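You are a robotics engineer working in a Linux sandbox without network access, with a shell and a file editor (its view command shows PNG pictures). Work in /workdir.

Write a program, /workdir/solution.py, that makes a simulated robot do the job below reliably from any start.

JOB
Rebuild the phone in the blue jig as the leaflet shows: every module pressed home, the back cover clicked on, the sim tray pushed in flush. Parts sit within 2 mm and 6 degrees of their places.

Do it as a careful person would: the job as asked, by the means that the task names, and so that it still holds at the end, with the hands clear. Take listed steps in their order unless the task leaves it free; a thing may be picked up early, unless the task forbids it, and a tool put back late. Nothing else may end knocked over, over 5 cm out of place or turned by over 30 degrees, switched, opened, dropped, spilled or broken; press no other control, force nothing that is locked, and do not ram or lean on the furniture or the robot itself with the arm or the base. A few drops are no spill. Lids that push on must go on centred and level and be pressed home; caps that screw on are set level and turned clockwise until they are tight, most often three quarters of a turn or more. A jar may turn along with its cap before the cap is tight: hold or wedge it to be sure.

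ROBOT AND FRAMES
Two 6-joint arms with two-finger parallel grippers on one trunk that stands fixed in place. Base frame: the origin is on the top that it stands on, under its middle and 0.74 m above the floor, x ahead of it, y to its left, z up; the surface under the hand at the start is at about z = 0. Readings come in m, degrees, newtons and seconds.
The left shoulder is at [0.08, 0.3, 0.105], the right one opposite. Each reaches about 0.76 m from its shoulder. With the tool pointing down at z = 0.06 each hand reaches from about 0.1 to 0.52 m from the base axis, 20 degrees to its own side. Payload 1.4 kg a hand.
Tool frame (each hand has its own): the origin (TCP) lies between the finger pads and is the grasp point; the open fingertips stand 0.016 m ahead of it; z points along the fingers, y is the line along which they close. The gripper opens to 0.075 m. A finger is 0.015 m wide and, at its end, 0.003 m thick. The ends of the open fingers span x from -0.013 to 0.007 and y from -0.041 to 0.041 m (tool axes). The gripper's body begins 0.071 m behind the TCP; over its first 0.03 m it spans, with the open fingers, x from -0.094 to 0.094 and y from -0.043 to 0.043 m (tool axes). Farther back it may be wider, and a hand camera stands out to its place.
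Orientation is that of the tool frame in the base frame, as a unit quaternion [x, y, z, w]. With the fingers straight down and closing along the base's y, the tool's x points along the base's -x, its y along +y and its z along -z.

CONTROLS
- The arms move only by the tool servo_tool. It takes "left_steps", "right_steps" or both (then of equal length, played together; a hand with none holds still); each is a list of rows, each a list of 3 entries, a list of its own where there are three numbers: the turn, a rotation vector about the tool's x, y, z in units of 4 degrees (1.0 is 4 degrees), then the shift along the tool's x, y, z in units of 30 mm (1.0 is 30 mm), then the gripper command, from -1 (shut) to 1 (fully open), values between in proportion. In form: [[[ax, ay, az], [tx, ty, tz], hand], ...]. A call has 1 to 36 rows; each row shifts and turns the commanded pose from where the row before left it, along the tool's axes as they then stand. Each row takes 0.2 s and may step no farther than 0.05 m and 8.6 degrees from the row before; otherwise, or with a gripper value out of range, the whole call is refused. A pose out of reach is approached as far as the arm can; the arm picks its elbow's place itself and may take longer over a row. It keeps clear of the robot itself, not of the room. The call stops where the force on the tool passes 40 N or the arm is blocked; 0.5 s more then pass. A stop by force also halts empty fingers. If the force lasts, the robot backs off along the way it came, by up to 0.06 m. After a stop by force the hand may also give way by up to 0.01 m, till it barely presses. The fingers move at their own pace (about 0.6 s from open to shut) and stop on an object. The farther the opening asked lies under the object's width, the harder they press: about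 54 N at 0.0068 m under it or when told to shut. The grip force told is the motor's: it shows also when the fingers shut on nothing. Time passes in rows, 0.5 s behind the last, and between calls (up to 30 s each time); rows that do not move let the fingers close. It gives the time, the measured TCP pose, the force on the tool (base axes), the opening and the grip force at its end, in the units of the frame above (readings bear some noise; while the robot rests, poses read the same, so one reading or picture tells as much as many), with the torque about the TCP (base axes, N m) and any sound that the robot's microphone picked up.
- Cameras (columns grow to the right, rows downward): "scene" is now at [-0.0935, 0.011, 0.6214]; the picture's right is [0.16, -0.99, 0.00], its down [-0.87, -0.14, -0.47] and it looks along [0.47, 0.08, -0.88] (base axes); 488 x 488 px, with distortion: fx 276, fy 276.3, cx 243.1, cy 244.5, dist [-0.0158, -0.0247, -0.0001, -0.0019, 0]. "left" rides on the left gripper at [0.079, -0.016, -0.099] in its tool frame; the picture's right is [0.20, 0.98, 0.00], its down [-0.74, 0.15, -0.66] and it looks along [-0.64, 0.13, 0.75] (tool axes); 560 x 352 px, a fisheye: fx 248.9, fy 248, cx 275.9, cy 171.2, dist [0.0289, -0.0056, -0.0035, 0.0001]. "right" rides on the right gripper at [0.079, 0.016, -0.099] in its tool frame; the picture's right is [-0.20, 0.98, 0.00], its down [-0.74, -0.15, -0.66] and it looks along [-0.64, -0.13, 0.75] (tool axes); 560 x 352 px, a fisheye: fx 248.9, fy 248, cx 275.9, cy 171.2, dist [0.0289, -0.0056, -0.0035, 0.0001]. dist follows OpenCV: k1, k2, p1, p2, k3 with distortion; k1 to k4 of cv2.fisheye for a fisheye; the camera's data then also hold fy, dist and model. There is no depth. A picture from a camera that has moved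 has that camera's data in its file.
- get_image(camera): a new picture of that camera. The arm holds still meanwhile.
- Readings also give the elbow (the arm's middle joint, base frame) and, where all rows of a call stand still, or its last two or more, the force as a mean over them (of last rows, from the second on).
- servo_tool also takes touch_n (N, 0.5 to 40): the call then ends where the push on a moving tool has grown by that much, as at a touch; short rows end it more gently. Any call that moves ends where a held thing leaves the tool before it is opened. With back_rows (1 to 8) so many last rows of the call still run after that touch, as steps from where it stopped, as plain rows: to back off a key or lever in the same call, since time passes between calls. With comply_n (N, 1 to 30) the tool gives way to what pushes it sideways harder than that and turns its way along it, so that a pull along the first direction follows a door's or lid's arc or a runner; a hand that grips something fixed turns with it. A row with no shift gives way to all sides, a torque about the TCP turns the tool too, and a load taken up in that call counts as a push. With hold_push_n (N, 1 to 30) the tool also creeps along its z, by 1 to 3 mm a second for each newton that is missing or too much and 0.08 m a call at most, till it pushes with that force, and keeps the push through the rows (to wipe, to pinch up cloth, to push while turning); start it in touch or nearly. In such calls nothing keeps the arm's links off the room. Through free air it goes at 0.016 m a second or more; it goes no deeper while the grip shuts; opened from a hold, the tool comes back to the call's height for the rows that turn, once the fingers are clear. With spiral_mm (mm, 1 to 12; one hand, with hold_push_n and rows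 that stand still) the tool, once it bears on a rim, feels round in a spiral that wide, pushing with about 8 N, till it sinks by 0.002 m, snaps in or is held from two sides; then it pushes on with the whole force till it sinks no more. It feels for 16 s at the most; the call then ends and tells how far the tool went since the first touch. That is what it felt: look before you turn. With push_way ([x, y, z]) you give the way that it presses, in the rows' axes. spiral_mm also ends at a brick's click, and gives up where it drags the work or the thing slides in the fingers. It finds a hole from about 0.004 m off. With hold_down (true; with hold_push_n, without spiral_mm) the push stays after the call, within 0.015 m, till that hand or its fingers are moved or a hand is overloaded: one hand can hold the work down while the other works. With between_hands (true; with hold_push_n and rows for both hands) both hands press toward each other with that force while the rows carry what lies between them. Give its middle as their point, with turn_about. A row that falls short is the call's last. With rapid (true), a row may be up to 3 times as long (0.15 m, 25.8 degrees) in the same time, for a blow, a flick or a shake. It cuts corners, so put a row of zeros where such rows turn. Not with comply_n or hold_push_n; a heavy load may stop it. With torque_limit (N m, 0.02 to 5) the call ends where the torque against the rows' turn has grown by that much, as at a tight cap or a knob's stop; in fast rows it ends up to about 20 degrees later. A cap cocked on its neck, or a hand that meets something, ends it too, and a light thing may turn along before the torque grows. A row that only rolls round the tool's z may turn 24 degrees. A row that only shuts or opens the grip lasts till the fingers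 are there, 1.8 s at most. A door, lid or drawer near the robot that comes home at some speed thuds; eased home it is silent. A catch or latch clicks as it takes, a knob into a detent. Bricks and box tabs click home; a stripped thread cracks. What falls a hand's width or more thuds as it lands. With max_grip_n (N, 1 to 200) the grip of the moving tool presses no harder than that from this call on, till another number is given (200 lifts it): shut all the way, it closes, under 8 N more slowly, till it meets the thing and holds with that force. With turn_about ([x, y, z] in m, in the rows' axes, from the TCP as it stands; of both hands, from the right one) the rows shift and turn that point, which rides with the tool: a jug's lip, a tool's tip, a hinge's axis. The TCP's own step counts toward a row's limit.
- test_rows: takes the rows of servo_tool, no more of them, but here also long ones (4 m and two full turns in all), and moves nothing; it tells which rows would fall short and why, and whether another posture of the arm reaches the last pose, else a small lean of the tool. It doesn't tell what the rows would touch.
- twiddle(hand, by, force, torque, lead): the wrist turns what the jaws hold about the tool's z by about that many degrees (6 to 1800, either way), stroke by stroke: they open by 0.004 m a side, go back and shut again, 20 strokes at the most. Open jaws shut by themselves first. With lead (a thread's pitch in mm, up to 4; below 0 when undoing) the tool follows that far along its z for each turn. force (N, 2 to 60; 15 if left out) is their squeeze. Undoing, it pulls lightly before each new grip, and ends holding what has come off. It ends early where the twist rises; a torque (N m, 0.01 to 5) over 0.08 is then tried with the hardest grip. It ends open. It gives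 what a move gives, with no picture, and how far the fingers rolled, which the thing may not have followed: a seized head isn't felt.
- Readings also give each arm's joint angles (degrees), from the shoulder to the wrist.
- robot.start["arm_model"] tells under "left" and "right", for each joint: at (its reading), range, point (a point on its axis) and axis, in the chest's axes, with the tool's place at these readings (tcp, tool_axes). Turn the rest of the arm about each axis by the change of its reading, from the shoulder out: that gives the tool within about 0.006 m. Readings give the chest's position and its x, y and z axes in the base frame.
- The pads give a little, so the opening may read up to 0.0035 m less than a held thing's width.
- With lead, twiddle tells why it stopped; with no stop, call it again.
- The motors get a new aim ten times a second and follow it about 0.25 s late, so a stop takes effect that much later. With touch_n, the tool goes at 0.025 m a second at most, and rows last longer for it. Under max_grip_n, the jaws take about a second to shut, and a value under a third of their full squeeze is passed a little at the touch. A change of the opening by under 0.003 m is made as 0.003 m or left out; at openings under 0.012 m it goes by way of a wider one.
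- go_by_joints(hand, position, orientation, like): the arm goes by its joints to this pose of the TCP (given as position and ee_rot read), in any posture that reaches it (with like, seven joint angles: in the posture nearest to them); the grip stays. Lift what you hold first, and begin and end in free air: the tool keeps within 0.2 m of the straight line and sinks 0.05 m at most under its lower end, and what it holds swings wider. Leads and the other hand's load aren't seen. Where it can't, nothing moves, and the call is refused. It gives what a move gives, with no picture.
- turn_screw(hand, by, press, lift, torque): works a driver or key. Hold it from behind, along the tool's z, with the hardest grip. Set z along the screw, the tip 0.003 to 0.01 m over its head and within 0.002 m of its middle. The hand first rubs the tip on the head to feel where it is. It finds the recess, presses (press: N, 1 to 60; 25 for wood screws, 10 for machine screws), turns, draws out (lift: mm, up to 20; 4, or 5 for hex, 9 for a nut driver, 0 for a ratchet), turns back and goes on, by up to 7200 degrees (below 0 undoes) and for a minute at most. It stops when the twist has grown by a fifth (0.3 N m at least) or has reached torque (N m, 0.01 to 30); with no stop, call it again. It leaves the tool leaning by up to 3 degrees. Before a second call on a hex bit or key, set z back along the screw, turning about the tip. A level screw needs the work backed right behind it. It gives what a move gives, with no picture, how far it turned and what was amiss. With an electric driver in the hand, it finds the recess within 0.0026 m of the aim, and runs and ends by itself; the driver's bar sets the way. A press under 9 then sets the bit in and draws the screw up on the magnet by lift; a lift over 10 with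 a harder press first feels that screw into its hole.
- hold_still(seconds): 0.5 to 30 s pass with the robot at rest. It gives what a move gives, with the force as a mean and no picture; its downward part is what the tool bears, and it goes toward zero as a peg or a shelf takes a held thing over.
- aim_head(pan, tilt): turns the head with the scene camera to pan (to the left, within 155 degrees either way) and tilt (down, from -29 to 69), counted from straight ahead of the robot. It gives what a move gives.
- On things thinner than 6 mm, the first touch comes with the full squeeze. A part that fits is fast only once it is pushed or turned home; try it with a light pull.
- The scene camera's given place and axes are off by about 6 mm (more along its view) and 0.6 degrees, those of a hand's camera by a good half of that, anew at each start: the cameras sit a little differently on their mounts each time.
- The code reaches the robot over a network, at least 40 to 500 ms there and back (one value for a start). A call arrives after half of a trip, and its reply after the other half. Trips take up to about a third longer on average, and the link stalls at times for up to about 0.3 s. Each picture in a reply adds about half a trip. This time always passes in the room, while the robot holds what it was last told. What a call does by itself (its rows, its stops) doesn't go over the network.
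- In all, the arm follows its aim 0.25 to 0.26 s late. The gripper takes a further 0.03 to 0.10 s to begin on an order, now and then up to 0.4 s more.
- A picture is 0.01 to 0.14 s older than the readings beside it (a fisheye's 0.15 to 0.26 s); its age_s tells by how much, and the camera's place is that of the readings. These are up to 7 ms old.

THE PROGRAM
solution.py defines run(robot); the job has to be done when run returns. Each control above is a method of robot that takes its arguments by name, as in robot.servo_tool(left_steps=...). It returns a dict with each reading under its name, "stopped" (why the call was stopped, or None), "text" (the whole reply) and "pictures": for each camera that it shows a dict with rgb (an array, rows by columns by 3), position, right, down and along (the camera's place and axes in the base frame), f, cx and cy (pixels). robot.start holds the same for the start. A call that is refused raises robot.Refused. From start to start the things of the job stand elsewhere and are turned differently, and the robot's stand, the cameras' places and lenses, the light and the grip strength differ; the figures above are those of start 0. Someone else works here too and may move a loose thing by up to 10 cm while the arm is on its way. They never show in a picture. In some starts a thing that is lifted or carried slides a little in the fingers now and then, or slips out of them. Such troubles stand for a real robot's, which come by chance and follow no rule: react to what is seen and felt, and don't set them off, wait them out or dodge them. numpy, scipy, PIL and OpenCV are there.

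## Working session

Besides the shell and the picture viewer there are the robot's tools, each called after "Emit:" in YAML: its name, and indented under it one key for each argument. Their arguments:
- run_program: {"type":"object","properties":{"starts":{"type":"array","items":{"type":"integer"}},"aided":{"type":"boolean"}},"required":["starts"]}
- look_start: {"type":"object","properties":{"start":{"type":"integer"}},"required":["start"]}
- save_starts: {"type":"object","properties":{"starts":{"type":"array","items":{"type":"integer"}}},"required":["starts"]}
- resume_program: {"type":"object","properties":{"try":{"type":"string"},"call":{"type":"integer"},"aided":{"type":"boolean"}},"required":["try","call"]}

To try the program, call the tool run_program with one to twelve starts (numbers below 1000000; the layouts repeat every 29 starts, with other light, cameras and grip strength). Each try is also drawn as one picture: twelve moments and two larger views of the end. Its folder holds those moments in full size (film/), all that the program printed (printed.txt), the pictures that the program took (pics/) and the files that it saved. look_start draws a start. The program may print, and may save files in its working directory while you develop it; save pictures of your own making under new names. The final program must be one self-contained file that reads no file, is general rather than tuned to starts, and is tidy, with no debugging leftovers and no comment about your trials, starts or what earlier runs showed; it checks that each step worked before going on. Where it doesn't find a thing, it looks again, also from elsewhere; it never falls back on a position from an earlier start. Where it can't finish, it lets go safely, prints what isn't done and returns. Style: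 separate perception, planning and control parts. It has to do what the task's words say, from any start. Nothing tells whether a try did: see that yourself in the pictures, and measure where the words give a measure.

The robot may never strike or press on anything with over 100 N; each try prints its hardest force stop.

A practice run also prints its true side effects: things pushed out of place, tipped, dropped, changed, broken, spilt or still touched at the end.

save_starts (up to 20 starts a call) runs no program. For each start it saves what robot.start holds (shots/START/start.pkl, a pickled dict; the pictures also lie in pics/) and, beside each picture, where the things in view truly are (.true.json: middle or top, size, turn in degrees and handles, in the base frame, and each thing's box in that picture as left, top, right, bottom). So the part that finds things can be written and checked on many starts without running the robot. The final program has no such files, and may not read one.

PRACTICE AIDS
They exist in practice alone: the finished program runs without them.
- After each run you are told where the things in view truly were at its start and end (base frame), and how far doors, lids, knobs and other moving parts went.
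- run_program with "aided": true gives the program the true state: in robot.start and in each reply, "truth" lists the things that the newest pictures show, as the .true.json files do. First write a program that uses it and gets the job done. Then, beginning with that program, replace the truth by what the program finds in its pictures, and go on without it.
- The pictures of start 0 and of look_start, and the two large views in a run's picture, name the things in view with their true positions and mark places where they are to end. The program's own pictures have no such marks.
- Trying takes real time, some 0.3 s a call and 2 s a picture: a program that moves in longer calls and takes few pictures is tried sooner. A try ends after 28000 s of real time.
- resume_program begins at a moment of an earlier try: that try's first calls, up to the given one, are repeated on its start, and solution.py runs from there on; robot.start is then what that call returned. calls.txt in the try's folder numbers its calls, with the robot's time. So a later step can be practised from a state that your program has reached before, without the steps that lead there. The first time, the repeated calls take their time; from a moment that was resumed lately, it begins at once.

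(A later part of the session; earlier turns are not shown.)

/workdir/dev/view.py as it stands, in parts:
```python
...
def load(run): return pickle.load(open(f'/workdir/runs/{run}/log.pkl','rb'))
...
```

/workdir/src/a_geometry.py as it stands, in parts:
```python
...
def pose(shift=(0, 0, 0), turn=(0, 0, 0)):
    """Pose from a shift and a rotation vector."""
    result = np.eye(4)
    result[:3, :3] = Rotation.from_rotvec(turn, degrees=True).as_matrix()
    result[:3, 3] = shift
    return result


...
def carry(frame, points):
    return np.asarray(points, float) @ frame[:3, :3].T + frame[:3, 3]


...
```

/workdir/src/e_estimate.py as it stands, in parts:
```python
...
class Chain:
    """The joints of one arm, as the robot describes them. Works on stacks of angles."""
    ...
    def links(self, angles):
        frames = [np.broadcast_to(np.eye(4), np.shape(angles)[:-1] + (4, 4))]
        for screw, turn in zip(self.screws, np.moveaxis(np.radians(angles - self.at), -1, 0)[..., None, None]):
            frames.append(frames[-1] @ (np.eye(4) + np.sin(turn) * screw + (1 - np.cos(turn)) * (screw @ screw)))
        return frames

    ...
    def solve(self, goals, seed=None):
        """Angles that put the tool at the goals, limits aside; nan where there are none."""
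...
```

```bash
cd /workdir; grep -n "==" runs/011_start2/log.txt; sed -n '/== fit_in main board/,$p' runs/011_start2/log.txt | cut -c1-260 | head -150
```

```text
1:== survey
2:== fit_in port board
3:== pick port board right yaw 0 cost 0.4
27:== place  port board right yaw 0 cost 0.4
71:== press  port board right yaw 0 cost 0.4
100:== fit_in main board
101:== pick main board left yaw 0 cost 0.4
120:== place  main board left yaw 0 cost 0.4
141:== press  main board left yaw 0 cost 0.4
166:== fit_in radio shield
167:== pick radio shield left yaw 0 cost 1.1
186:== place  radio shield left yaw 0 cost 1.1
225:== press  radio shield left yaw 0 cost 1.1
250:== fit_in shield plate
251:== pick shield plate left yaw 0 cost 0.3
274:== place  shield plate left yaw 0 cost 0.3
313:== press  shield plate left yaw 0 cost 0.3
== fit_in main board
== pick main board left yaw 0 cost 0.4
   #71 servo right rows 13  t=80.9 F=[-0.5, 0.9, -1.5] op=6.0 gf=0.0   
   #72 servo left rows 6  t=82.9 F=[0.7, 1.4, 0.8] op=40.0 gf=0.2   
   #73 picture 24 left
L24 board rest m0.86 s1.4 jump [ 6.18 -4.89  0.88] tip [-44.78  19.73  53.68] | main board m0.87 px3075 rel [-0.03  0.13 -0.    0.    0.02 -0.15]
   #74 servo left rows 3  t=85.1 F=[0.4, -0.2, 1.3] op=40.0 gf=0.1   
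   #75 picture 25 left
L25 board rest m0.86 s1.8 jump [ 3.49  0.56 -0.66] tip [-44.26  31.24  23.81] | main board m0.83 px3600 rel [-0.03  0.03 -0.01 -0.    0.06 -0.08]
   #76 servo left rows 3  t=87.0 F=[-0.8, 1.5, 0.4] op=40.0 gf=0.0   
   #77 servo left rows 2  t=88.0 F=[0.1, -0.4, 0.3] op=40.0 gf=0.0   
   #78 servo left rows 2  t=89.2 F=[0.3, -1.3, 0.6] op=40.0 gf=0.0   
   #79 servo left rows 2  t=90.2 F=[-0.8, 0.4, 0.8] op=40.0 gf=0.0   
   #80 servo left rows 2  t=91.3 F=[-0.2, -0.8, -0.3] op=40.0 gf=0.1   
   #81 picture 26 left
L26 board rest m0.88 s0.5 jump [ 0.15 -0.2  -0.11] tip [-44.72  29.59  12.6 ] | main board m0.83 px3827 rel [-0.03 -0.   -0.02 -0.    0.1  -0.12]
   #82 servo left rows 4 {'max_grip_n': 15} t=94.1 F=[0.0, -0.1, 0.7] op=31.2 gf=13.2   
   #83 picture 27 left
L27 board rest m0.88 s1.5 jump [-0.11  0.15  0.01] tip [-44.91  29.67  12.76] | main board m0.83 px3234 rel [ 0.04 -0.24 -0.03 -0.02  0.15  0.15]
   #84 servo left rows 3  t=95.9 F=[-0.2, 0.3, -1.1] op=31.2 gf=13.6   
== place  main board left yaw 0 cost 0.4
   #85 servo left rows 11  t=98.8 F=[1.1, 0.5, 0.1] op=31.2 gf=12.9   
   #86 picture 28 left
L28 jig m0.85 s1.6 jump [-4.8  -3.98 -1.13] tip [-8.52 28.79 45.96] | main board m0.84 px3250 rel [-8.56 -0.54 19.11 -1.38  0.33 -1.52] tip-in-part [ 0.03  0.09 -1.17]
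   #87 servo left rows 2  t=101.1 F=[-4.0, 2.9, -1.5] op=31.2 gf=13.0   
   #88 picture 29 left
L29 jig m0.84 s3.3 jump [-1.97 -1.25  0.25] tip [-0.37 29.54 34.8 ] | main board m0.83 px3259 rel [-0.32  0.13  8.02  0.21 -0.09  0.16] tip-in-part [-0.09  0.06 -1.13]
   #89 servo left rows 2  t=102.9 F=[1.9, -1.6, -0.2] op=31.2 gf=13.0   
   #90 servo left rows 2  t=103.9 F=[-4.5, 3.3, -1.3] op=31.2 gf=13.3   
   #91 servo left rows 2  t=105.0 F=[-4.2, 4.2, 0.0] op=31.2 gf=12.8   
   #92 servo left rows 2  t=106.1 F=[-1.6, 1.1, 0.1] op=31.2 gf=12.9   
   #93 servo left rows 2  t=107.2 F=[0.1, 0.1, 0.8] op=31.2 gf=12.7   
   #94 picture 30 left
L30 jig m0.84 s0.8 jump [ 0.09  0.17 -0.29] tip [-0.21 29.35 32.21] | main board m0.82 px3251 rel [-0.05  0.04  5.3   0.05  0.03 -0.11] tip-in-part [-0.15 -0.   -1.1 ]
   #95 servo left rows 6  t=109.8 F=[0.3, -0.3, -0.7] op=31.2 gf=13.0   
   #96 picture 31 left
L31 jig m0.81 s1.1 jump [-0.15 -0.23  0.19] tip [-0.39 29.39 23.82] | main board m0.71 px1498 rel [-0.19 -0.12 -3.01  0.01 -1.47 -0.74] tip-in-part [-0.26  0.19 -1.11]
   #97 servo left rows 1  t=111.5 F=[0.8, -0.5, 2.3] op=36.1 gf=0.0   
   #98 servo left rows 3  t=112.8 F=[-0.5, -2.0, -0.8] op=36.1 gf=0.0   
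   #99 picture 32 left
L32 jig m0.83 s0.9 jump [ 0.01  0.02 -0.15] tip [-1.03 29.69 34.1 ] | main board m0.36 px2118 rel [-0.14 -0.8  -2.49 -6.6  -0.3  -0.34]
== press  main board left yaw 0 cost 0.4
   #100 servo left rows 2  t=114.6 F=[-3.6, 1.9, -1.1] op=24.7 gf=0.0   
   #101 servo left rows 2  t=116.1 F=[-3.3, 2.8, -1.2] op=0.8 gf=0.0   
   #102 servo left rows 2  t=117.2 F=[-2.8, 2.9, 0.0] op=0.8 gf=0.0   
   #103 picture 33 left
L33 jig m0.82 s1.5 jump [-0.14 -0.22  0.05] tip [ 0.07 28.68 35.06]
   #104 servo left rows 17 {'touch_n': 6} t=119.9 F=[0.3, -0.7, 0.6] op=0.8 gf=0.1 stopped in row 6 (left hand): the force on the tool changed by as much as was asked; the commanded pose now lies on the row's line, as far along as the tool got ["stopped in row
   #105 picture 34 left
L34 jig m0.82 s1.8 jump [-0.64 -0.71 -0.21] tip [-2.17 30.37 25.84]
   #106 servo left rows 16 {'touch_n': 6} t=121.9 F=[-0.2, 0.2, -0.1] op=0.8 gf=0.2 stopped in row 3 (left hand): the force on the tool changed by as much as was asked; the commanded pose now lies on the row's line, as far along as the tool got ["stopped in ro
   #107 picture 35 left
L35 jig m0.82 s0.6 jump [-0.04  0.05  0.01] tip [-3.26 31.28 26.7 ]
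   #108 servo left rows 16 {'touch_n': 6} t=124.0 F=[-2.1, 0.7, 0.8] op=0.8 gf=0.0 stopped in row 3 (left hand): the force on the tool changed by as much as was asked; the commanded pose now lies on the row's line, as far along as the tool got ["stopped in row
   #109 picture 36 left
L36 jig m0.82 s0.7 jump [-0.11 -0.13 -0.02] tip [-4.15 31.99 25.89]
   #110 servo left rows 16 {'touch_n': 6} t=126.0 F=[-1.3, 1.1, -0.4] op=0.8 gf=0.0 stopped in row 3 (left hand): the force on the tool changed by as much as was asked; the commanded pose now lies on the row's line, as far along as the tool got ["stopped in ro
   #111 picture 37 left
L37 jig m0.82 s0.9 jump [-0.11 -0.08 -0.13] tip [-5.63 33.02 26.08]
   #112 servo left rows 16 {'touch_n': 6} t=128.1 F=[-1.6, 0.0, 0.3] op=0.8 gf=0.1 stopped in row 4 (left hand): the force on the tool changed by as much as was asked; the commanded pose now lies on the row's line, as far along as the tool got ["stopped in row
   #113 picture 38 left
L38 jig m0.82 s0.5 jump [ 0.06  0.07 -0.08] tip [-6.53 33.79 27.42]
   #114 servo left rows 3  t=130.2 F=[0.0, 0.0, -0.9] op=39.8 gf=0.0   
   #115 picture 39 left
L39 jig m0.84 s2.3 jump [-0.32 -0.79 -0.03] tip [-3.71 29.8  38.92] | main board m0.38 px2340 rel [-0.02 -1.1  -2.71 -6.88 -1.21 -0.38]
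TRUE (array([318.,  49.,  24.]), 0.0, 0, array([22., 25.]))
== fit_in radio shield
== pick radio shield left yaw 0 cost 1.1
   #116 servo left rows 7  t=133.0 F=[0.9, -1.6, 0.6] op=22.1 gf=0.1   
   #117 picture 40 left
L40 board rest m0.91 s2.3 jump [-0.39  0.55  0.77] tip [ 61.34 -40.24  52.83] | radio shield m0.88 px651 rel [ 0.01  0.01  0.    0.   -0.   -0.01]
   #118 servo left rows 2  t=134.7 F=[-0.8, -0.3, -0.4] op=22.1 gf=0.0   
   #119 picture 41 left
L41 board rest m0.89 s2.5 jump [0.27 0.6  0.26] tip [ 60.58 -39.48  22.1 ] | radio shield m0.87 px726 rel [ 0.12  0.01  0.    0.    0.   -0.1 ]
   #120 servo left rows 3  t=136.6 F=[-0.3, 0.2, 0.3] op=22.1 gf=0.0   
   #121 servo left rows 2  t=137.7 F=[1.5, 0.5, 0.8] op=22.1 gf=0.0   
   #122 servo left rows 2  t=138.9 F=[-4.2, 0.1, -0.6] op=22.1 gf=0.0   
   #123 servo left rows 2  t=140.1 F=[-0.3, 0.2, -0.4] op=22.1 gf=0.1   
   #124 servo left rows 2  t=141.1 F=[0.2, -0.9, -0.4] op=22.1 gf=0.1   
   #125 servo left rows 2  t=142.2 F=[-1.0, -1.1, -0.1] op=22.1 gf=0.2   
   #126 picture 42 left
L42 board rest m0.89 s0.9 jump [ 0.31  0.37 -0.25] tip [ 60.56 -39.35  13.92] | radio shield m0.83 px767 rel [ 0.27  0.03 -0.    0.    0.01  0.17]
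   #127 servo left rows 4 {'max_grip_n': 15} t=145.1 F=[-1.0, -0.8, -1.0] op=12.2 gf=10.5   
   #128 picture 43 left
L43 board rest m0.89 s1.5 jump [ 0.04  0.06 -0.01] tip [ 60.45 -39.42  14.08] | radio shield m0.80 px346 rel [ 0.55  0.84 -0.    0.    0.01  0.73]
   #129 servo left rows 3  t=146.9 F=[0.2, 0.3, -0.1] op=12.2 gf=11.6   
== place  radio shield left yaw 0 cost 1.1
   #130 servo left rows 8  t=149.2 F=[-0.2, 0.0, 1.1] op=12.2 gf=11.1   
   #131 picture 44 left
L44 jig m0.75 s2.7 jump [0.67 0.31 0.13] tip [17.04 35.84 46.3 ] | radio shield m0.85 px327 rel [ 2.36 -2.05 16.67 -0.16  3.91  2.14] tip-in-part [-0.23  0.59  0.08]
   #132 servo left rows 2  t=151.0 F=[0.2, -0.9, 0.1] op=12.2 gf=11.1   
   #133 picture 45 left
L45 jig m0.81 s2.5 jump [-0.87 -0.4  -0.16] tip [14.82 36.54 35.18] | radio shield m0.86 px325 rel [ 0.27 -1.55  5.62  0.28  2.28  0.76] tip-in-part [-0.47  0.78  0.06]
   #134 servo left rows 2  t=152.9 F=[0.9, -2.2, 1.1] op=12.2 gf=11.0   
   #135 servo left rows 2  t=154.0 F=[1.5, -1.6, -0.5] op=12.2 gf=11.2   
   #136 servo left rows 2  t=155.1 F=[0.7, -1.1, -0.4] op=12.2 gf=10.5   
   #137 servo left rows 2  t=156.2 F=[0.0, 0.4, -0.6] op=12.2 gf=11.1   
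   #138 servo left rows 2  t=157.3 F=[0.4, -0.6, 0.3] op=12.2 gf=11.1   
   #139 servo left rows 2  t=158.4 F=[0.0, -0.5, -0.5] op=12.2 gf=11.3   
   #140 picture 46 left
L46 jig m0.82 s1.3 jump [0.45 0.67 0.28] tip [14.08 38.8  31.23] | radio shield m0.71 px308 rel [-0.38  1.21  1.69 -0.14  1.21  0.68] tip-in-part [-0.55  0.3   0.05]
   #141 servo left rows 2  t=160.3 F=[1.8, -1.0, -0.2] op=12.2 gf=10.6   
   #142 servo left rows 2  t=161.4 F=[0.3, 0.4, 0.5] op=12.2 gf=11.4   
   #143 servo left rows 2  t=162.5 F=[-1.8, 1.0, 0.5] op=12.2 gf=10.8   
   #144 servo left rows 2  t=163.6 F=[-0.5, 0.2, 0.3] op=12.2 gf=11.4   
   #145 servo left rows 2  t=164.7 F=[0.7, -0.6, -0.3] op=12.2 gf=10.9   
   #146 servo left rows 2  t=165.8 F=[0.2, -1.5, -0.1] op=12.2 gf=10.9   
   #147 picture 47 left
L47 jig m0.82 s0.9 jump [-0.42 -0.24 -0.07] tip [14.47 36.86 32.19] | radio shield m0.85 px327 rel [-0.02 -0.56  2.62  0.31  2.28 -0.87] tip-in-part [-0.51  0.11  0.04]
   #148 servo left rows 2  t=167.6 F=[1.6, -0.5, -0.4] op=12.2 gf=11.3   
   #149 servo left rows 2  t=168.7 F=[0.9, -0.8, 0.4] op=12.2 gf=11.4   
   #150 picture 48 left
L48 jig m0.80 s0.9 jump [ 0.17 -0.38  0.04] tip [14.84 37.33 32.73] | radio shield m0.86 px310 rel [ 0.68 -0.06  3.17  0.08  1.74 -0.17] tip-in-part [-0.83  0.08  0.02]
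   #151 servo left rows 2  t=170.5 F=[3.0, -2.4, 0.8] op=12.2 gf=11.5   
   #152 servo left rows 2  t=171.6 F=[-0.4, 0.8, 0.0] op=12.2 gf=11.3   
   #153 servo left rows 2  t=172.7 F=[-1.8, 1.7, -0.2] op=12.2 gf=11.3   
   #154 picture 49 left
L49 jig m0.78 s0.9 jump [-0.09  0.12  0.11] tip [13.87 37.51 32.17] | radio shield m0.86 px305 rel [-0.59  0.37  2.68 -0.47 -2.47  0.16] tip-in-part [-0.55 -0.15  0.04]
   #155 servo left rows 5  t=175.2 F=[-1.3, 1.7, 1.0] op=12.2 gf=11.1   
   #156 picture 50 left
L50 jig m0.78 s1.3 jump [ 0.24  0.32 -0.09] tip [14.45 37.68 27.01] | radio shield m0.00 px0 rel [ 0.02  0.56 -2.57 -0.01 -0.26  0.08] tip-in-part [-0.55 -0.15  0.04]
   #157 servo left rows 1  t=177.1 F=[-1.7, 0.3, -0.4] op=17.4 gf=0.0   
   #158 servo left rows 4  t=178.6 F=[0.3, -0.7, -0.4] op=17.4 gf=0.1   
   #159 picture 51 left
L51 jig m0.79 s0.9 jump [-0.16  0.17 -0.05] tip [15.26 37.34 37.96] | radio shield m0.52 px227 rel [-0.44 -0.46 -1.34 -3.15  2.89 -1.92]
== press  radio shield left yaw 0 cost 1.1
   #160 servo left rows 3  t=180.6 F=[-4.3, 3.1, -1.8] op=0.0 gf=40.2   
   #161 servo left rows 2  t=181.7 F=[-0.1, -0.3, 0.7] op=0.0 gf=40.7   
   #162 servo left rows 2  t=182.8 F=[-0.9, 0.7, -1.0] op=0.0 gf=39.8   
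   #163 picture 52 left
L52 jig m0.76 s1.2 jump [ 0.7  -0.27 -0.17] tip [15.76 37.   35.96]
   #164 servo left rows 17 {'touch_n': 6} t=185.5 F=[-0.3, 0.4, 0.2] op=0.0 gf=40.3 stopped in row 6 (left hand): the force on the tool changed by as much as was asked; the commanded pose now lies on the row's line, as far along as the tool got ["stopped in ro
   #165 picture 53 left
L53 jig m0.77 s0.6 jump [ 0.08  0.17 -0.08] tip [15.   37.16 30.15]
   #166 servo left rows 17 {'touch_n': 6} t=187.7 F=[-0.2, -0.5, 0.3] op=0.0 gf=39.6 stopped in row 3 (left hand): the force on the tool changed by as much as was asked; the commanded pose now lies on the row's line, as far along as the tool got ["stopped in r
   #167 picture 54 left
L54 jig m0.77 s0.8 jump [ 0.12  0.24 -0.05] tip [14.37 37.51 30.01]
   #168 servo left rows 17 {'touch_n': 6} t=189.8 F=[-1.1, 1.1, 0.6] op=0.0 gf=40.7 stopped in row 3 (left hand): the force on the tool changed by as much as was asked; the commanded pose now lies on the row's line, as far along as the tool got ["stopped in ro
   #169 picture 55 left
L55 jig m0.77 s1.1 jump [-0.29  0.17  0.04] tip [12.92 38.5  30.96]
   #170 servo left rows 16 {'touch_n': 6} t=191.7 F=[-0.7, -0.2, -1.5] op=0.0 gf=40.4 stopped in row 2 (left hand): the force on the tool changed by as much as was asked; the commanded pose now lies on the row's line, as far along as the tool got ["stopped in 
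   #171 picture 56 left
L56 jig m0.77 s1.6 jump [ 0.51 -0.25 -0.07] tip [13.22 38.16 28.65]
   #172 servo left rows 17 {'touch_n': 6} t=193.8 F=[-4.7, 3.0, -1.1] op=0.0 gf=40.1 stopped in row 3 (left hand): the force on the tool changed by as much as was asked; the commanded pose now lies on the row's line, as far along as the tool got ["stopped in r
   #173 picture 57 left
L57 jig m0.77 s1.3 jump [ 0.24  0.26 -0.02] tip [11.41 39.84 28.56]
   #174 servo left rows 3  t=195.9 F=[-1.8, 1.0, -0.9] op=21.1 gf=0.1   
   #175 picture 58 left
L58 jig m0.76 s2.6 jump [ 0.33 -0.32 -0.05] tip [13.43 38.35 42.09] | radio shield m0.46 px471 rel [-1.04 -0.84 -0.75 -5.65 -1.59 -2.27]
TRUE (array([332.,  57.,  26.]), -3.0, 0, array([25., 28.]))
```

```bash
cd /workdir; ls runs/011_start2 | head -80; ls runs/011_start2/film; ls start0/pics; cat runs/011_start2/calls.txt | head -10
```

```text
L001.png
L002.png
L003.png
L004.png
L005.png
L006.png
L007.png
L008.png
L009.png
L010.png
L011.png
L012.png
L013.png
L014.png
L015.png
L023.png
L024.png
L025.png
L026.png
L027.png
L028.png
L029.png
L030.png
L031.png
L032.png
L039.png
L040.png
L041.png
L042.png
L043.png
L044.png
L045.png
L046.png
L047.png
L048.png
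L049.png
L050.png
L051.png
L058.png
L059.png
L060.png
L061.png
L062.png
L063.png
L064.png
L065.png
L066.png
L067.png
L068.png
L069.png
L070.png
L071.png
L078.png
calls.txt
film
film.png
log.txt
pics
printed.txt
rec.pkl
solution.py
00_0s.png
01_19s.png
02_36s.png
03_55s.png
04_73s.png
05_94s.png
06_113s.png
07_135s.png
08_160s.png
09_190s.png
10_226s.png
11_265s.png
000_left.json
000_left.png
000_right.json
000_right.png
000_scene.json
000_scene.png
1 5.8 s servo_tool
2 8.3 s servo_tool
3 8.4 s get_image
4 10.2 s servo_tool
5 10.4 s get_image
6 11.8 s servo_tool
7 12.0 s get_image
8 13.2 s servo_tool
9 13.4 s get_image
10 14.6 s servo_tool
```

View /workdir/start0/pics/000_scene.png

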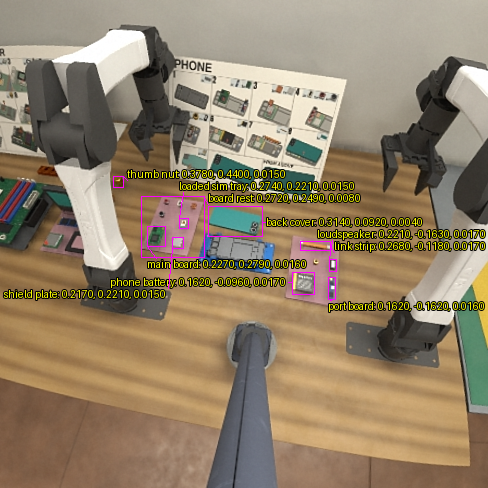

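View /workdir/runs/011_start2/film.png

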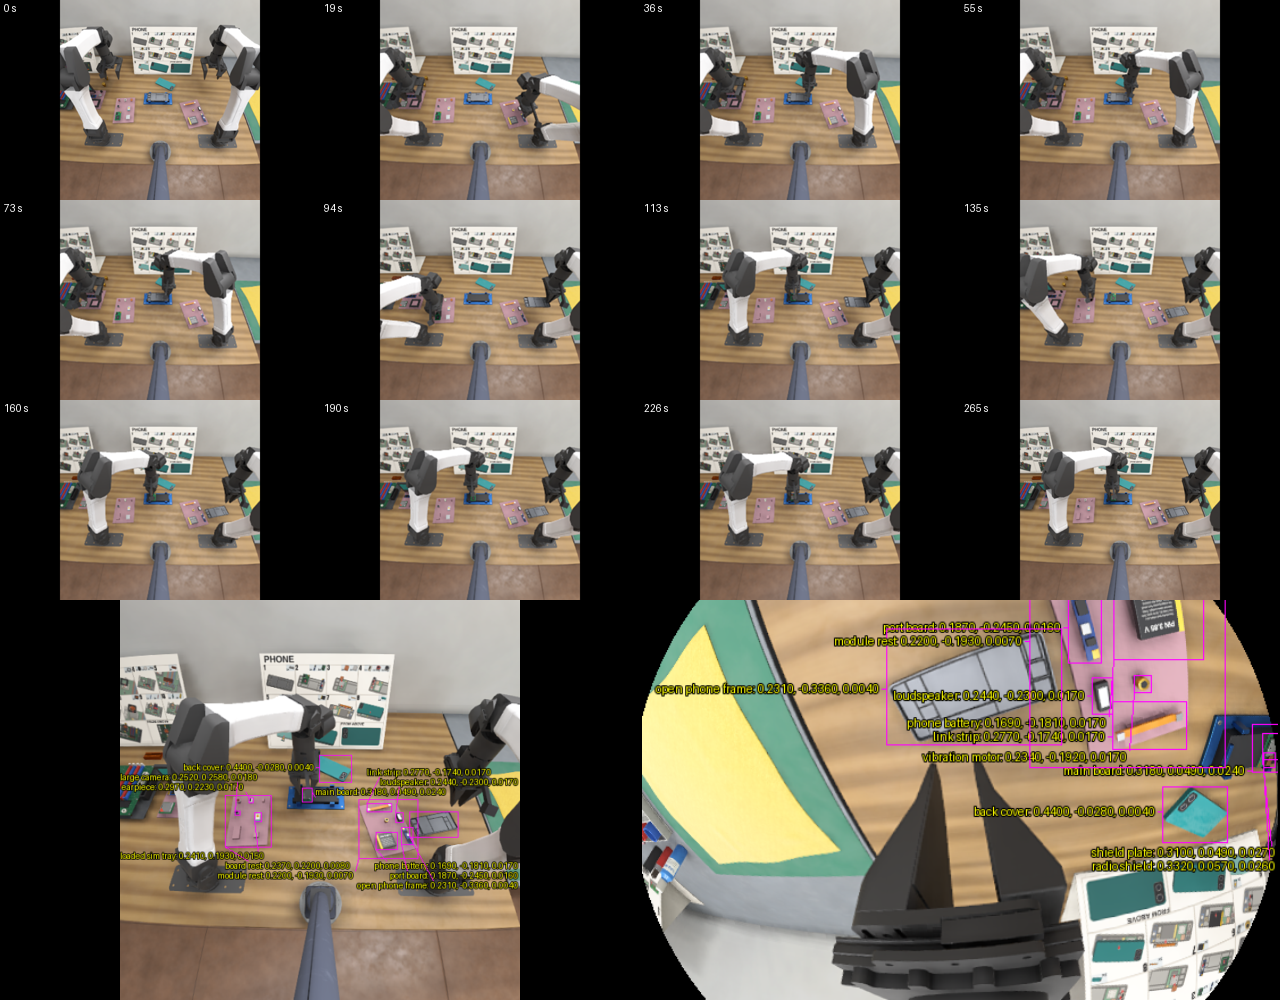

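```bash
cd /workdir; sed -n '1,100p' runs/011_start2/log.txt | cut -c1-230; cat dev/view.py; ls pics | head -50
```

```text
== survey
== fit_in port board
== pick port board right yaw 0 cost 0.4
   #1 servo left rows 7  t=5.8 F=[0.9, -0.6, 0.8] op=74.9 gf=0.0   
   #2 servo right rows 9  t=8.3 F=[0.4, -0.8, 1.9] op=19.2 gf=0.0   
   #3 picture 1 right
L1 module rest m0.89 s1.3 jump [ 2.1  -7.7  -0.79] tip [-50.04 -48.28  49.5 ] | port board m0.95 px1230 rel [ 0.12  0.09 -0.    0.    0.   -0.01]
   #4 servo right rows 2  t=10.2 F=[0.2, 0.3, 0.3] op=19.2 gf=0.0   
   #5 picture 2 right
L2 module rest m0.91 s1.3 jump [ 0.15  0.43 -0.05] tip [-45.98 -42.27  25.78] | port board m0.89 px1724 rel [ 0.08  0.03 -0.    0.01  0.01 -0.04]
   #6 servo right rows 4  t=11.8 F=[0.3, 0.1, 1.4] op=19.2 gf=0.1  ["right hand out of reach, approached as far as the arm can: row 2 (row 2: the arm would meet the robot's body; short by 0.004 m and 0.0 degrees)"] 
   #7 picture 3 right
L3 module rest m0.91 s0.9 jump [ 0.2   0.09 -0.03] tip [-46.   -42.3   25.74] | port board m0.89 px1726 rel [ 0.1   0.05 -0.    0.01  0.01 -0.08]
   #8 servo right rows 4  t=13.2 F=[0.3, 0.1, -0.4] op=19.2 gf=0.0  ["right hand out of reach, approached as far as the arm can: row 1 (row 1: the arm would meet the robot's body; short by 0.005 m and 0.0 degrees)"] 
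   #9 picture 4 right
L4 module rest m0.91 s0.9 jump [-0.18  0.11  0.04] tip [-46.04 -42.32  25.69] | port board m0.86 px1718 rel [ 0.04  0.04 -0.01  0.02  0.01 -0.02]
   #10 servo right rows 4  t=14.6 F=[-0.2, -0.3, 1.0] op=19.2 gf=0.0  ["right hand out of reach, approached as far as the arm can: row 1 (row 1: the arm would meet the robot's body; short by 0.005 m and 0.0 degrees)"] 
   #11 picture 5 right
L5 module rest m0.91 s0.7 jump [-0.07  0.07 -0.02] tip [-46.08 -42.32  25.67] | port board m0.88 px1717 rel [ 0.05  0.04 -0.01  0.02  0.01 -0.01]
   #12 servo right rows 4  t=16.0 F=[-0.4, 0.5, 0.8] op=19.2 gf=0.0  ["right hand out of reach, approached as far as the arm can: row 1 (row 1: the arm would meet the robot's body; short by 0.005 m and 0.0 degrees)"] 
   #13 picture 6 right
L6 module rest m0.91 s0.7 jump [-0.02  0.12 -0.04] tip [-46.12 -42.32  25.63] | port board m0.87 px1718 rel [ 0.04  0.06 -0.01  0.03  0.02  0.01]
   #14 servo right rows 4 {'max_grip_n': 15} t=18.8 F=[-0.5, 0.2, 0.3] op=0.0 gf=25.2   
   #15 picture 7 right
L7 module rest m0.89 s2.5 jump [-0.54 -0.13 -0.04] tip [-47.42 -42.52  24.38] | port board m0.90 px1003 rel [ 0.28 -0.07 -0.01  0.03  0.02 -0.16]
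   #16 servo right rows 4  t=20.9 F=[0.4, -0.7, -1.1] op=0.0 gf=24.6   
== place  port board right yaw 0 cost 0.4
   #17 servo right rows 12  t=24.0 F=[-0.3, -0.3, 0.4] op=0.0 gf=24.6   
   #18 picture 8 right
L8 jig m0.88 s2.0 jump [-4.25 -0.36 -0.23] tip [ -9.36 -58.25  44.38] | port board m0.67 px1009 rel [-6.74 -1.41  8.76 -0.39 -0.77  0.64] tip-in-part [-2.51  0.25 10.34]
   #19 servo right rows 2  t=26.1 F=[-1.4, -0.6, -0.3] op=0.0 gf=24.4   
   #20 picture 9 right
L9 jig m0.88 s2.6 jump [ 0.07  1.3  -0.54] tip [ -2.93 -56.28  44.5 ] | port board m0.91 px995 rel [-0.78  0.09  8.64 -3.43 -2.36 -1.75] tip-in-part [-1.69  0.08 10.44]
   #21 servo right rows 2  t=27.8 F=[0.8, 0.7, 0.0] op=0.0 gf=24.5   
   #22 servo right rows 2  t=28.9 F=[3.1, 3.0, 1.8] op=0.0 gf=24.0   
   #23 servo right rows 2  t=29.9 F=[-1.1, -0.6, -0.2] op=0.0 gf=24.6   
   #24 servo right rows 2  t=31.0 F=[-0.1, 0.4, 0.4] op=0.0 gf=25.1   
   #25 servo right rows 2  t=32.1 F=[2.5, 1.8, -1.2] op=0.0 gf=24.9   
   #26 servo right rows 2  t=33.2 F=[1.1, 1.5, -0.6] op=0.0 gf=24.6   
   #27 picture 10 right
L10 jig m0.88 s0.8 jump [ 0.24 -0.3  -0.2 ] tip [ -1.34 -57.38  44.16] | port board m0.88 px972 rel [ 0.14 -0.91  8.35 -2.25  1.15 -1.66] tip-in-part [-1.69  0.17 10.38]
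   #28 servo right rows 2  t=34.9 F=[0.5, 2.0, 0.0] op=0.0 gf=24.6   
   #29 servo right rows 2  t=36.0 F=[0.1, 0.9, -0.7] op=0.0 gf=24.4   
   #30 servo right rows 2  t=37.1 F=[-0.2, 0.6, -0.9] op=0.0 gf=24.5   
   #31 servo right rows 2  t=38.2 F=[0.3, -0.3, 0.9] op=0.0 gf=24.4   
   #32 servo right rows 2  t=39.3 F=[-0.5, -1.4, -0.2] op=0.0 gf=24.5   
   #33 picture 11 right
L11 jig m0.88 s0.9 jump [ 0.09 -0.31  0.2 ] tip [ -1.91 -57.46  43.51] | port board m0.91 px968 rel [-0.72 -0.76  7.79 -2.22 -0.9  -0.95] tip-in-part [-1.05 -0.02 10.37]
   #34 servo right rows 2  t=40.9 F=[3.2, 2.6, 0.6] op=0.0 gf=24.4   
   #35 servo right rows 2  t=42.0 F=[-0.3, -0.2, -0.5] op=0.0 gf=24.2   
   #36 servo right rows 2  t=43.1 F=[-1.8, -0.3, -0.2] op=0.0 gf=24.9   
   #37 servo right rows 2  t=44.2 F=[-1.3, -0.2, 0.2] op=0.0 gf=24.7   
   #38 servo right rows 2  t=45.3 F=[-1.4, -1.1, 0.7] op=0.0 gf=25.0   
   #39 picture 12 right
L12 jig m0.89 s0.3 jump [-0.04  0.02 -0.05] tip [ -1.19 -57.3   43.15] | port board m0.94 px980 rel [-0.53 -0.5   7.37 -3.15 -1.29 -0.59] tip-in-part [-0.43 -0.28 10.39]
   #40 servo right rows 2  t=47.0 F=[-0.2, -0.1, -2.3] op=0.0 gf=24.1   
   #41 servo right rows 2  t=48.0 F=[-6.2, -3.0, -1.3] op=0.0 gf=24.6   
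   #42 servo right rows 2  t=49.1 F=[-0.4, -0.6, -0.5] op=0.0 gf=24.8   
   #43 servo right rows 2  t=50.2 F=[0.1, 0.0, 0.0] op=0.0 gf=24.6   
   #44 servo right rows 2  t=51.3 F=[-3.6, -2.5, -0.8] op=0.0 gf=24.2   
   #45 servo right rows 2  t=52.4 F=[0.9, 1.2, -0.5] op=0.0 gf=24.7   
   #46 picture 13 right
L13 jig m0.89 s0.7 jump [-0.08 -0.12 -0.36] tip [ -0.79 -56.92  42.76] | port board m0.64 px989 rel [-0.43  1.11  6.89 -0.64  1.21  0.98] tip-in-part [-0.58 -1.04 10.41]
   #47 servo right rows 7  t=55.1 F=[-2.2, -2.2, -1.2] op=0.0 gf=24.3   
   #48 picture 14 right
L14 jig m0.89 s1.9 jump [ 0.36 -0.89  0.08] tip [ -0.29 -58.36  31.13] | port board m0.00 px0 rel [ 0.27 -0.27 -4.62 -0.14 -0.01 -0.17] tip-in-part [-0.58 -1.04 10.41]
   #49 servo right rows 1  t=56.7 F=[2.2, 1.7, 0.5] op=15.1 gf=0.1   
   #50 servo right rows 3  t=58.0 F=[-0.1, 1.0, -0.8] op=15.1 gf=0.1   
   #51 picture 15 right
L15 jig m0.88 s1.7 jump [-0.59  0.24 -0.06] tip [  0.86 -56.73  44.88] | port board m0.91 px940 rel [ 1.09 -0.21 -0.4  -0.62  2.98 -1.03]
== press  port board right yaw 0 cost 0.4
   #52 servo right rows 3  t=59.8 F=[-1.3, -1.3, -0.4] op=0.0 gf=0.2   
   #53 servo right rows 2  t=60.9 F=[-3.6, -4.3, -1.1] op=0.0 gf=0.0   
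   #54 servo right rows 2  t=62.0 F=[-1.1, -0.7, -0.3] op=0.0 gf=0.0   
   #55 servo right rows 2  t=63.1 F=[0.0, -1.1, -0.9] op=0.0 gf=0.1   
   #56 picture 16 right
L16 jig m0.87 s1.3 jump [-0.34  0.22  0.18] tip [ -0.55 -56.26  33.42]
   #57 servo right rows 2  t=64.8 F=[0.2, 0.2, -0.4] op=0.0 gf=0.1   
   #58 picture 17 right
L17 jig m0.87 s0.5 jump [ 0.01 -0.01 -0.1 ] tip [  0.27 -57.24  33.32]
   #59 servo right rows 17 {'touch_n': 6} t=67.3 F=[-3.2, -1.2, -1.6] op=0.0 gf=0.1 stopped in row 6 (right hand): the force on the tool changed by as much as was asked; the commanded pose now lies on the row's line, as far along 
   #60 picture 18 right
L18 jig m0.87 s1.3 jump [ 0.11  0.08 -0.12] tip [ -1.38 -58.77  25.39]
   #61 servo right rows 17 {'touch_n': 6} t=69.2 F=[-1.8, -0.9, 0.2] op=0.0 gf=0.1 stopped in row 2 (right hand): the force on the tool changed by as much as was asked; the commanded pose now lies on the row's line, as far along a
   #62 picture 19 right
L19 jig m0.87 s1.5 jump [-0.07 -0.19 -0.35] tip [ -1.59 -59.56  26.01]
   #63 servo right rows 17 {'touch_n': 6} t=71.3 F=[-0.3, 0.4, 0.3] op=0.0 gf=0.0 stopped in row 4 (right hand): the force on the tool changed by as much as was asked; the commanded pose now lies on the row's line, as far along as
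   #64 picture 20 right
L20 jig m0.87 s1.5 jump [-0.21 -0.35 -0.09] tip [ -1.34 -59.97  26.26]
   #65 servo right rows 17 {'touch_n': 6} t=73.0 F=[-1.1, 0.5, -0.6] op=0.0 gf=0.1 stopped in row 2 (right hand): the force on the tool changed by as much as was asked; the commanded pose now lies on the row's line, as far along a
   #66 picture 21 right
L21 jig m0.87 s1.1 jump [-0.27  0.03  0.09] tip [ -1.53 -60.04  27.58]
   #67 servo right rows 17 {'touch_n': 6} t=75.1 F=[2.0, 0.7, -0.2] op=0.0 gf=0.1 stopped in row 4 (right hand): the force on the tool changed by as much as was asked; the commanded pose now lies on the row's line, as far along as
   #68 picture 22 right
L22 jig m0.87 s1.5 jump [-0.23 -0.17  0.02] tip [ -1.57 -59.89  25.53]
   #69 servo right rows 3  t=76.9 F=[-0.1, -0.4, -1.2] op=6.0 gf=0.1   
   #70 picture 23 right
L23 jig m0.59 s-1.0 jump [0. 0. 0.] tip [ -3.32 -61.33  36.65] | port board m0.76 px427 rel [-0.12 -1.2   0.04  0.62  1.85 -1.58]
TRUE (array([ 187., -245.,   16.]), 14.0, 0, array([14., 19.]))
== fit_in main board
import pickle,sys,cv2,numpy as np
def load(run): return pickle.load(open(f'/workdir/runs/{run}/log.pkl','rb'))
def mont(ims,cols,path,k=1.0,labels=None):
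    out=[]
    for i,im in enumerate(ims):
        im=np.ascontiguousarray(im[...,::-1]) if im.ndim==3 else cv2.cvtColor(im,cv2.COLOR_GRAY2BGR)
        if k!=1: im=cv2.resize(im,None,fx=k,fy=k,interpolation=cv2.INTER_CUBIC if k>1 else cv2.INTER_AREA)
        if labels is not None: cv2.putText(im,str(labels[i]),(4,16),0,0.55,(0,255,255),2)
        out.append(im)
    H=max(o.shape[0] for o in out); W=max(o.shape[1] for o in out)
    out=[cv2.copyMakeBorder(o,0,H-o.shape[0],0,W-o.shape[1],cv2.BORDER_CONSTANT) for o in out]
    while len(out)%cols: out.append(np.zeros_like(out[0]))
    cv2.imwrite(path,np.vstack([np.hstack(out[i:i+cols]) for i in range(0,len(out),cols)]))

def scatter(x,y,c=None,title='',W=280,H=220):
    import cv2, numpy as np
    im=np.full((H,W,3),255,np.uint8); x=np.asarray(x,float); y=np.asarray(y,float)
    mx=max(abs(x).max(),1e-6)*1.1; my=max(abs(y).max(),1e-6)*1.1
    cv2.line(im,(W//2,0),(W//2,H),(200,200,200)); cv2.line(im,(0,H//2),(W,H//2),(200,200,200)); cv2.rectangle(im,(0,0),(W-1,H-1),(0,0,0))
    for i,(a,b) in enumerate(zip(x,y)):
        cv2.circle(im,(int(W/2+a/mx*W/2),int(H/2-b/my*H/2)),3,[(200,0,0),(0,0,220),(0,150,0)][0 if c is None else int(c[i])%3],-1)
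    cv2.putText(im,title,(3,12),0,0.4,(0,0,0)); cv2.putText(im,'x+-%.2f y+-%.2f'%(mx,my),(3,H-4),0,0.4,(0,0,0))
    return im
t22.png
t24.png
t25.png
```

```bash
cd /workdir; cat dev/core.py dev/t21.py | head -80; python - <<'E'
import pickle
d=pickle.load(open('/workdir/runs/011_start2/rec.pkl','rb'))
r=d['rec'][58][2]
print({k:v for k,v in r.items() if k not in('pictures','truth','text')})
print(r['text'])
print(d['start']['arm_model']['right'])
E
```

```text
import sys,os,glob,time
sys.path.insert(0,'/workdir/dev')
from view import *
import numpy as np
np.set_printoptions(suppress=True,linewidth=200,precision=2)
for f in sorted(glob.glob('/workdir/src/*.py')): exec(compile(open(f).read(),f,'exec'))
def campose(pic):
    T=np.eye(4); R=np.c_[pic['right'],pic['down'],pic['along']]
    T[:3,:3]=Rotation.from_matrix(R).as_matrix(); T[:3,3]=np.array(pic['position'])*1000
    return T
def ortho(lens,img,T,xr,yr,z,k=8):
    # T: cam<-body ; picture with +X up and +Y left
    X,Y=np.meshgrid(np.arange(xr[1],xr[0],-1/k),np.arange(yr[1],yr[0],-1/k),indexing='ij')
    uv=lens.project(carry(T,np.stack([X,Y,np.full_like(X,z)],-1))).astype(np.float32)
    return cv2.remap(img,uv[...,0],uv[...,1],cv2.INTER_CUBIC)
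def grid(im,xr,yr,k,step=10,alpha=0.35):
    im=np.ascontiguousarray(np.clip(im,0,255).astype(np.uint8)); o=im.copy()
    for x in range(int(np.ceil(xr[0]/step))*step,int(xr[1])+1,step):
        r=int(round((xr[1]-x)*k)); cv2.line(o,(0,r),(im.shape[1],r),(255,255,0),1); cv2.putText(im,str(x),(2,r-2),0,0.45,(255,0,0),1)
    for y in range(int(np.ceil(yr[0]/step))*step,int(yr[1])+1,step):
        c=int(round((yr[1]-y)*k)); cv2.line(o,(c,0),(c,im.shape[0]),(255,255,0),1); cv2.putText(im,str(y),(c+2,im.shape[0]-4),0,0.45,(255,0,0),1)
    return cv2.addWeighted(im,1-alpha,o,alpha,0)
import sys; sys.path.insert(0,'dev')
from core import *
import pickle
np.set_printoptions(suppress=True, linewidth=220, precision=2, sign=' ', floatmode='fixed')
d=pickle.load(open(sys.argv[1]+'/rec.pkl','rb')); h=sys.argv[2]; first,last=int(sys.argv[3]),int(sys.argv[4])
ch=Chain(d['start']['arm_model'][h],d['start']['chest position'])
def rd(r):
    T=np.eye(4); T[:3,:3]=Rotation.from_quat(r[h+'_ee_rot']).as_matrix(); T[:3,3]=np.array(r[h+'_position'])*1000; return T
def ang(T,r): return ch.solve(T,np.array(r[h+'_joint angles'])[ch.used])
r=d['start']; cmd=rd(r); q0=c0=ang(cmd,r)
for i,(n,k,r) in enumerate(d['rec']):
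    if h+'_steps' not in k: continue
    T=rd(r); q=ang(T,r)
    if i+1<first: cmd=T; q0=c0=q; continue
    if i+1>last: break
    for row in k[h+'_steps']: cmd=cmd@pose(np.array(row[1])*30,np.array(row[0])*4)
    c=ang(cmd,r)
    if abs(c-c0).max()>1e-3 or abs(q-q0).max()>0.08: print('%3d'%(i+1),'dc',c-c0,'dq',q-q0,'c-q',c-q)
    q0,c0=q,c
print(q)
{'stopped': "stopped in row 6 (right hand): the force on the tool changed by as much as was asked; the commanded pose now lies on the row's line, as far along as the tool got", 'clock': 67.3, 'left_position': [0.2301, 0.3523, 0.1275], 'left_ee_rot': [-0.003, 1.0, 0.001, 0.0], 'left_force': [-0.2, -0.3, 0.2], 'left_torque': [0.04, 0.01, 0.0], 'left_opening': 0.0749, 'left_grip_force': 0.0, 'left_joint angles': [-13.7, -11.3, 0.0, 114.2, 77.1, 90.1, -13.4], 'left_elbow': [0.0291, 0.292, 0.364], 'right_position': [0.3144, -0.037, 0.044], 'right_ee_rot': [0.004, 0.999, 0.025, -0.02], 'right_force': [-3.2, -1.2, -1.6], 'right_torque': [0.03, -0.03, 0.0], 'right_opening': 0.0, 'right_grip_force': 0.1, 'right_joint angles': [39.8, 29.6, 0.0, 86.2, 64.1, 86.3, 40.3], 'right_elbow': [0.175, -0.204, 0.335], "right joints allow a turn about the tool's z of": [70.0, -160.0], 'chest position': [-0.0001, 0.0001, 0.105], 'chest axes': [[1.0, 0.0, 0.0], [0.0, 1.0, 0.0], [0.0, 0.0, 1.0]], 'head pan, tilt': [0.6, 57.9], 'stopped in row 6 (right hand)': "the force on the tool changed by as much as was asked; the commanded pose now lies on the row's line, as far along as the tool got"}
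clock: 67.3
left_position: [0.2301, 0.3523, 0.1275]
left_ee_rot: [-0.003, 1.0, 0.001, 0.0]
left_force: [-0.2, -0.3, 0.2]
left_torque: [0.04, 0.01, 0.0]
left_opening: 0.0749
left_grip_force: 0.0
left_joint angles: [-13.7, -11.3, 0.0, 114.2, 77.1, 90.1, -13.4]
left_elbow: [0.0291, 0.292, 0.364]
right_position: [0.3144, -0.037, 0.044]
right_ee_rot: [0.004, 0.999, 0.025, -0.02]
right_force: [-3.2, -1.2, -1.6]
right_torque: [0.03, -0.03, 0.0]
right_opening: 0.0
right_grip_force: 0.1
right_joint angles: [39.8, 29.6, 0.0, 86.2, 64.1, 86.3, 40.3]
right_elbow: [0.175, -0.204, 0.335]
right joints allow a turn about the tool's z of: [70.0, -160.0]
chest position: [-0.0001, 0.0001, 0.105]
chest axes: [[1.0, 0.0, 0.0], [0.0, 1.0, 0.0], [0.0, 0.0, 1.0]]
head pan, tilt: [0.6, 57.9]
stopped in row 6 (right hand): the force on the tool changed by as much as was asked; the commanded pose now lies on the row's line, as far along as the tool got
{'at': [0.34, 26.34, 0.0, 73.33, 81.97, 89.79, 0.38], 'range': [[-148.0, 173.0], [-88.0, 118.0], [0.0, 0.0], [2.0, 175.0], [-88.0, 88.0], [2.0, 178.0], [-118.0, 118.0]], 'point': [[0.06, -0.3, -0.0409], [0.08, -0.2999, 0.0], [0.08, -0.2999, 0.0], [0.1971, -0.2992, 0.2366], [0.4487, -0.2977, 0.2546], [0.4861, -0.2975, 0.1795], [0.4456, -0.2976, 0.1453]], 'axis': [[0.0, 0.0, 1.0], [-0.0059, 1.0, 0.0], [0.0, 0.0, 0.0], [-0.0059, 1.0, 0.0], [-0.0059, 1.0, 0.0], [-0.9996, -0.0059, 0.0288], [-0.0288, 0.0035, -0.9996]], 'slides': [False, False, False, False, False, False, False], 'tcp': [0.3978, -0.2971, 0.0157], 'tool_axes': [[-0.9996, 0.0009, 0.0288], [0.001, 1.0, 0.0035], [-0.0288, 0.0035, -0.9996]]}
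```

```bash
cd /workdir; cat > dev/t27.py <<'E'
import sys; sys.path.insert(0,'dev')
from core import *
import pickle
X=[];Y=[]
for run in sys.argv[1:]:
  d=pickle.load(open('runs/'+run+'/rec.pkl','rb'))
  for h in ('left','right'):
    ch=Chain(d['start']['arm_model'][h],d['start']['chest position'])
    def rd(r):
        T=np.eye(4); T[:3,:3]=Rotation.from_quat(r[h+'_ee_rot']).as_matrix(); T[:3,3]=np.array(r[h+'_position'])*1000; return T
    def ang(T,r): return ch.solve(T,np.array(r[h+'_joint angles'])[ch.used])
    cmd=rd(d['start']); ok=True; x=[];y=[]
    for i,(n,k,r) in enumerate(d['rec']):
        if n!='servo_tool' or h+'_steps' not in k: continue
        T=rd(r); q=ang(T,r)
        if r['stopped'] or 'out of reach' in r['text'] or 'hold_push_n' in k: break
        for row in k[h+'_steps']: cmd=cmd@pose(np.array(row[1])*30,np.array(row[0])*4)
        c=ang(cmd,r); fr=ch.links(q); F=np.array(r[h+'_force']); M=np.array(r[h+'_torque'])
        tau=[]
        for f,p,a in zip(fr,ch.points,ch.axes):
            a=f[:3,:3]@a; lever=(T[:3,3]-carry(f,p))/1000
            tau.append(a@(np.cross(lever,F)+M))
        x.append(c-q); y.append(tau)
    if len(x)<8: continue
    x=np.array(x); y=np.array(y); print(run,h,len(x),'max slack',abs(x).max(0))
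    out=[]
    for j in range(6):
        A=np.c_[x[:,j],np.ones(len(x))]; s=np.linalg.lstsq(A,y[:,j],rcond=None)[0]; out.append((s[0]*180/np.pi,s[1],(y[:,j]-A@s).std()))
    print(np.array(out).T)
E
OMP_NUM_THREADS=1 python dev/t27.py 009_start2 010_start2 011_start2 012_start2; ls runs/00[678]*/
```

```text
009_start2 left 79 max slack [0.34 1.52 0.93 0.95 0.33 0.41]
[[ -9.69 -11.22 -28.26  -0.48   1.53  -5.71]
 [  0.01   0.02  -0.05   0.02  -0.     0.  ]
 [  0.17   0.27   0.48   0.36   0.09   0.05]]
009_start2 right 79 max slack [0.34 1.05 0.94 0.81 0.38 0.47]
[[-23.03  -8.01 -29.85  26.7    0.6   -1.77]
 [  0.    -0.02   0.06   0.03  -0.    -0.  ]
 [  0.23   0.36   0.55   0.4    0.11   0.06]]
011_start2 left 23 max slack [0.81 1.2  0.82 0.37 0.23 0.85]
[[-25.79   2.02 -62.01 -51.6    4.08   4.34]
 [  0.29   0.1    0.7    0.23   0.    -0.07]
 [  0.18   0.34   0.7    0.51   0.12   0.08]]
012_start2 left 83 max slack [0.92 0.73 0.65 0.67 0.31 0.47]
[[ -4.57  -4.19 -32.3   11.13   4.68  -3.83]
 [  0.01  -0.    -0.03   0.01   0.    -0.  ]
 [  0.11   0.12   0.28   0.19   0.1    0.04]]
012_start2 right 82 max slack [0.33 0.53 1.07 0.75 0.25 1.03]
[[-50.06   8.01  -9.95  -2.12  13.24  -2.41]
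 [ -0.01  -0.04  -0.03  -0.02  -0.03  -0.01]
 [  0.22   0.3    0.49   0.34   0.1    0.06]]
runs/006_start1/:
calls.txt
film
film.png
log.txt
pics
printed.txt
rec.pkl
solution.py

runs/007_start1/:
film
film.png
log.txt
pics
printed.txt
solution.py

runs/008_start1/:
calls.txt
film
film.png
log.txt
pics
printed.txt
rec.pkl
solution.py
```

```bash
cd /workdir; cat > dev/t28.py <<'E'
import sys; sys.path.insert(0,'dev')
from core import *
import pickle
for run in sys.argv[1:]:
  d=pickle.load(open('runs/'+run+'/rec.pkl','rb'))
  for h in ('left','right'):
    ch=Chain(d['start']['arm_model'][h],d['start']['chest position'])
    def rd(r):
        T=np.eye(4); T[:3,:3]=Rotation.from_quat(r[h+'_ee_rot']).as_matrix(); T[:3,3]=np.array(r[h+'_position'])*1000; return T
    def ang(T,r): return ch.solve(T,np.array(r[h+'_joint angles'])[ch.used])
    cmd=rd(d['start']); 
    for i,(n,k,r) in enumerate(d['rec']):
        if n!='servo_tool' or h+'_steps' not in k: continue
        T=rd(r); q=ang(T,r)
        for row in k[h+'_steps']: cmd=cmd@pose(np.array(row[1])*30,np.array(row[0])*4)
        if r['stopped'] or 'out of reach' in r['text']: cmd=T
        c=ang(cmd,r); fr=ch.links(q); F=np.array(r[h+'_force']); M=np.array(r[h+'_torque'])
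        tau=[]
        for f,p,a in zip(fr,ch.points,ch.axes):
            a=f[:3,:3]@a; lever=(T[:3,3]-carry(f,p))/1000
            tau.append(a@(np.cross(lever,F)+M))
        if abs(F[2])>6: print(run[:3],h[0],i+1,[a for a in k if 'steps' not in a],'F',F,'M',M,'c-q',c-q,'tau',np.array(tau))
E
OMP_NUM_THREADS=1 python dev/t28.py 006_start1 008_start1 009_start2 010_start2 | cut -c1-250 | head -40
```

```text
008 r 113 ['hold_push_n'] F [3.1 2.  9.6] M [-0.03 -0.04  0.02] c-q [-0.01  3.04 -5.13  4.2   0.44 -0.  ] tau [-0.5  -4.1  -2.86 -0.45 -0.11  0.05]
008 r 115 [] F [3.3 2.1 8.8] M [-0.03 -0.04  0.03] c-q [-0.01  3.04 -5.13  4.2   0.44 -0.  ] tau [-0.53 -3.79 -2.74 -0.53 -0.07  0.05]
008 r 116 [] F [2.6 1.9 9.6] M [-0.02 -0.01 -0.01] c-q [-0.01  3.04 -5.13  4.2   0.44 -0.  ] tau [-0.39 -4.06 -2.75 -0.34 -0.19  0.08]
008 r 117 [] F [2.1 0.3 6.7] M [ 0.01 -0.05 -0.01] c-q [ 0.    3.08 -6.09  5.13  0.44  0.01] tau [-0.64 -2.85 -1.83 -0.15  0.04  0.01]
008 r 118 ['hold_push_n'] F [ 1.  -1.7 23. ] M [ 0.04 -0.05 -0.01] c-q [  0.46   6.83 -13.01  10.99   1.93   0.34] tau [-0.79 -9.32 -4.99  0.8  -0.51 -0.04]
008 r 120 [] F [ 1.9 -1.2 22. ] M [ 0.01 -0.05 -0.06] c-q [  0.48   6.71 -12.82  10.84   2.01   0.36] tau [-1.01 -8.95 -4.99  0.56 -0.41  0.03]
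008 r 121 [] F [ 1.3 -1.4 22.6] M [ 0.05 -0.07 -0.02] c-q [  0.48   6.71 -12.82  10.84   2.01   0.36] tau [-0.82 -9.2  -5.02  0.67 -0.49 -0.02]
008 r 122 [] F [ 0.3 -2.5 21.2] M [ 0.05 -0.09 -0.02] c-q [  0.52   6.9  -14.06  11.96   2.09   0.4 ] tau [-0.77 -8.56 -4.36  0.96 -0.43 -0.07]
008 r 123 ['touch_n'] F [-0.7 -3.8 26.8] M [ 0.06 -0.11 -0.05] c-q [  0.62   6.81 -10.6    8.76   2.41   0.5 ] tau [ -0.81 -10.74  -5.22   1.49  -0.63  -0.08]
008 r 125 [] F [ 0.  -4.3 25.6] M [ 0.07 -0.1  -0.02] c-q [  0.65   6.71 -10.45   8.63   2.5    0.53] tau [ -1.14 -10.26  -4.98   1.43  -0.46  -0.14]
008 r 126 [] F [-1.2 -3.1 26.7] M [ 0.07 -0.12 -0.02] c-q [  0.68   6.83 -10.66   8.8    2.58   0.45] tau [ -0.42 -10.73  -5.26   1.43  -0.77  -0.08]
008 r 127 [] F [-0.9 -5.  13.8] M [ 0.15 -0.08  0.01] c-q [  0.73   6.91 -17.55  14.95   2.58   0.51] tau [-0.99 -5.49 -2.12  1.32 -0.12 -0.22]
```

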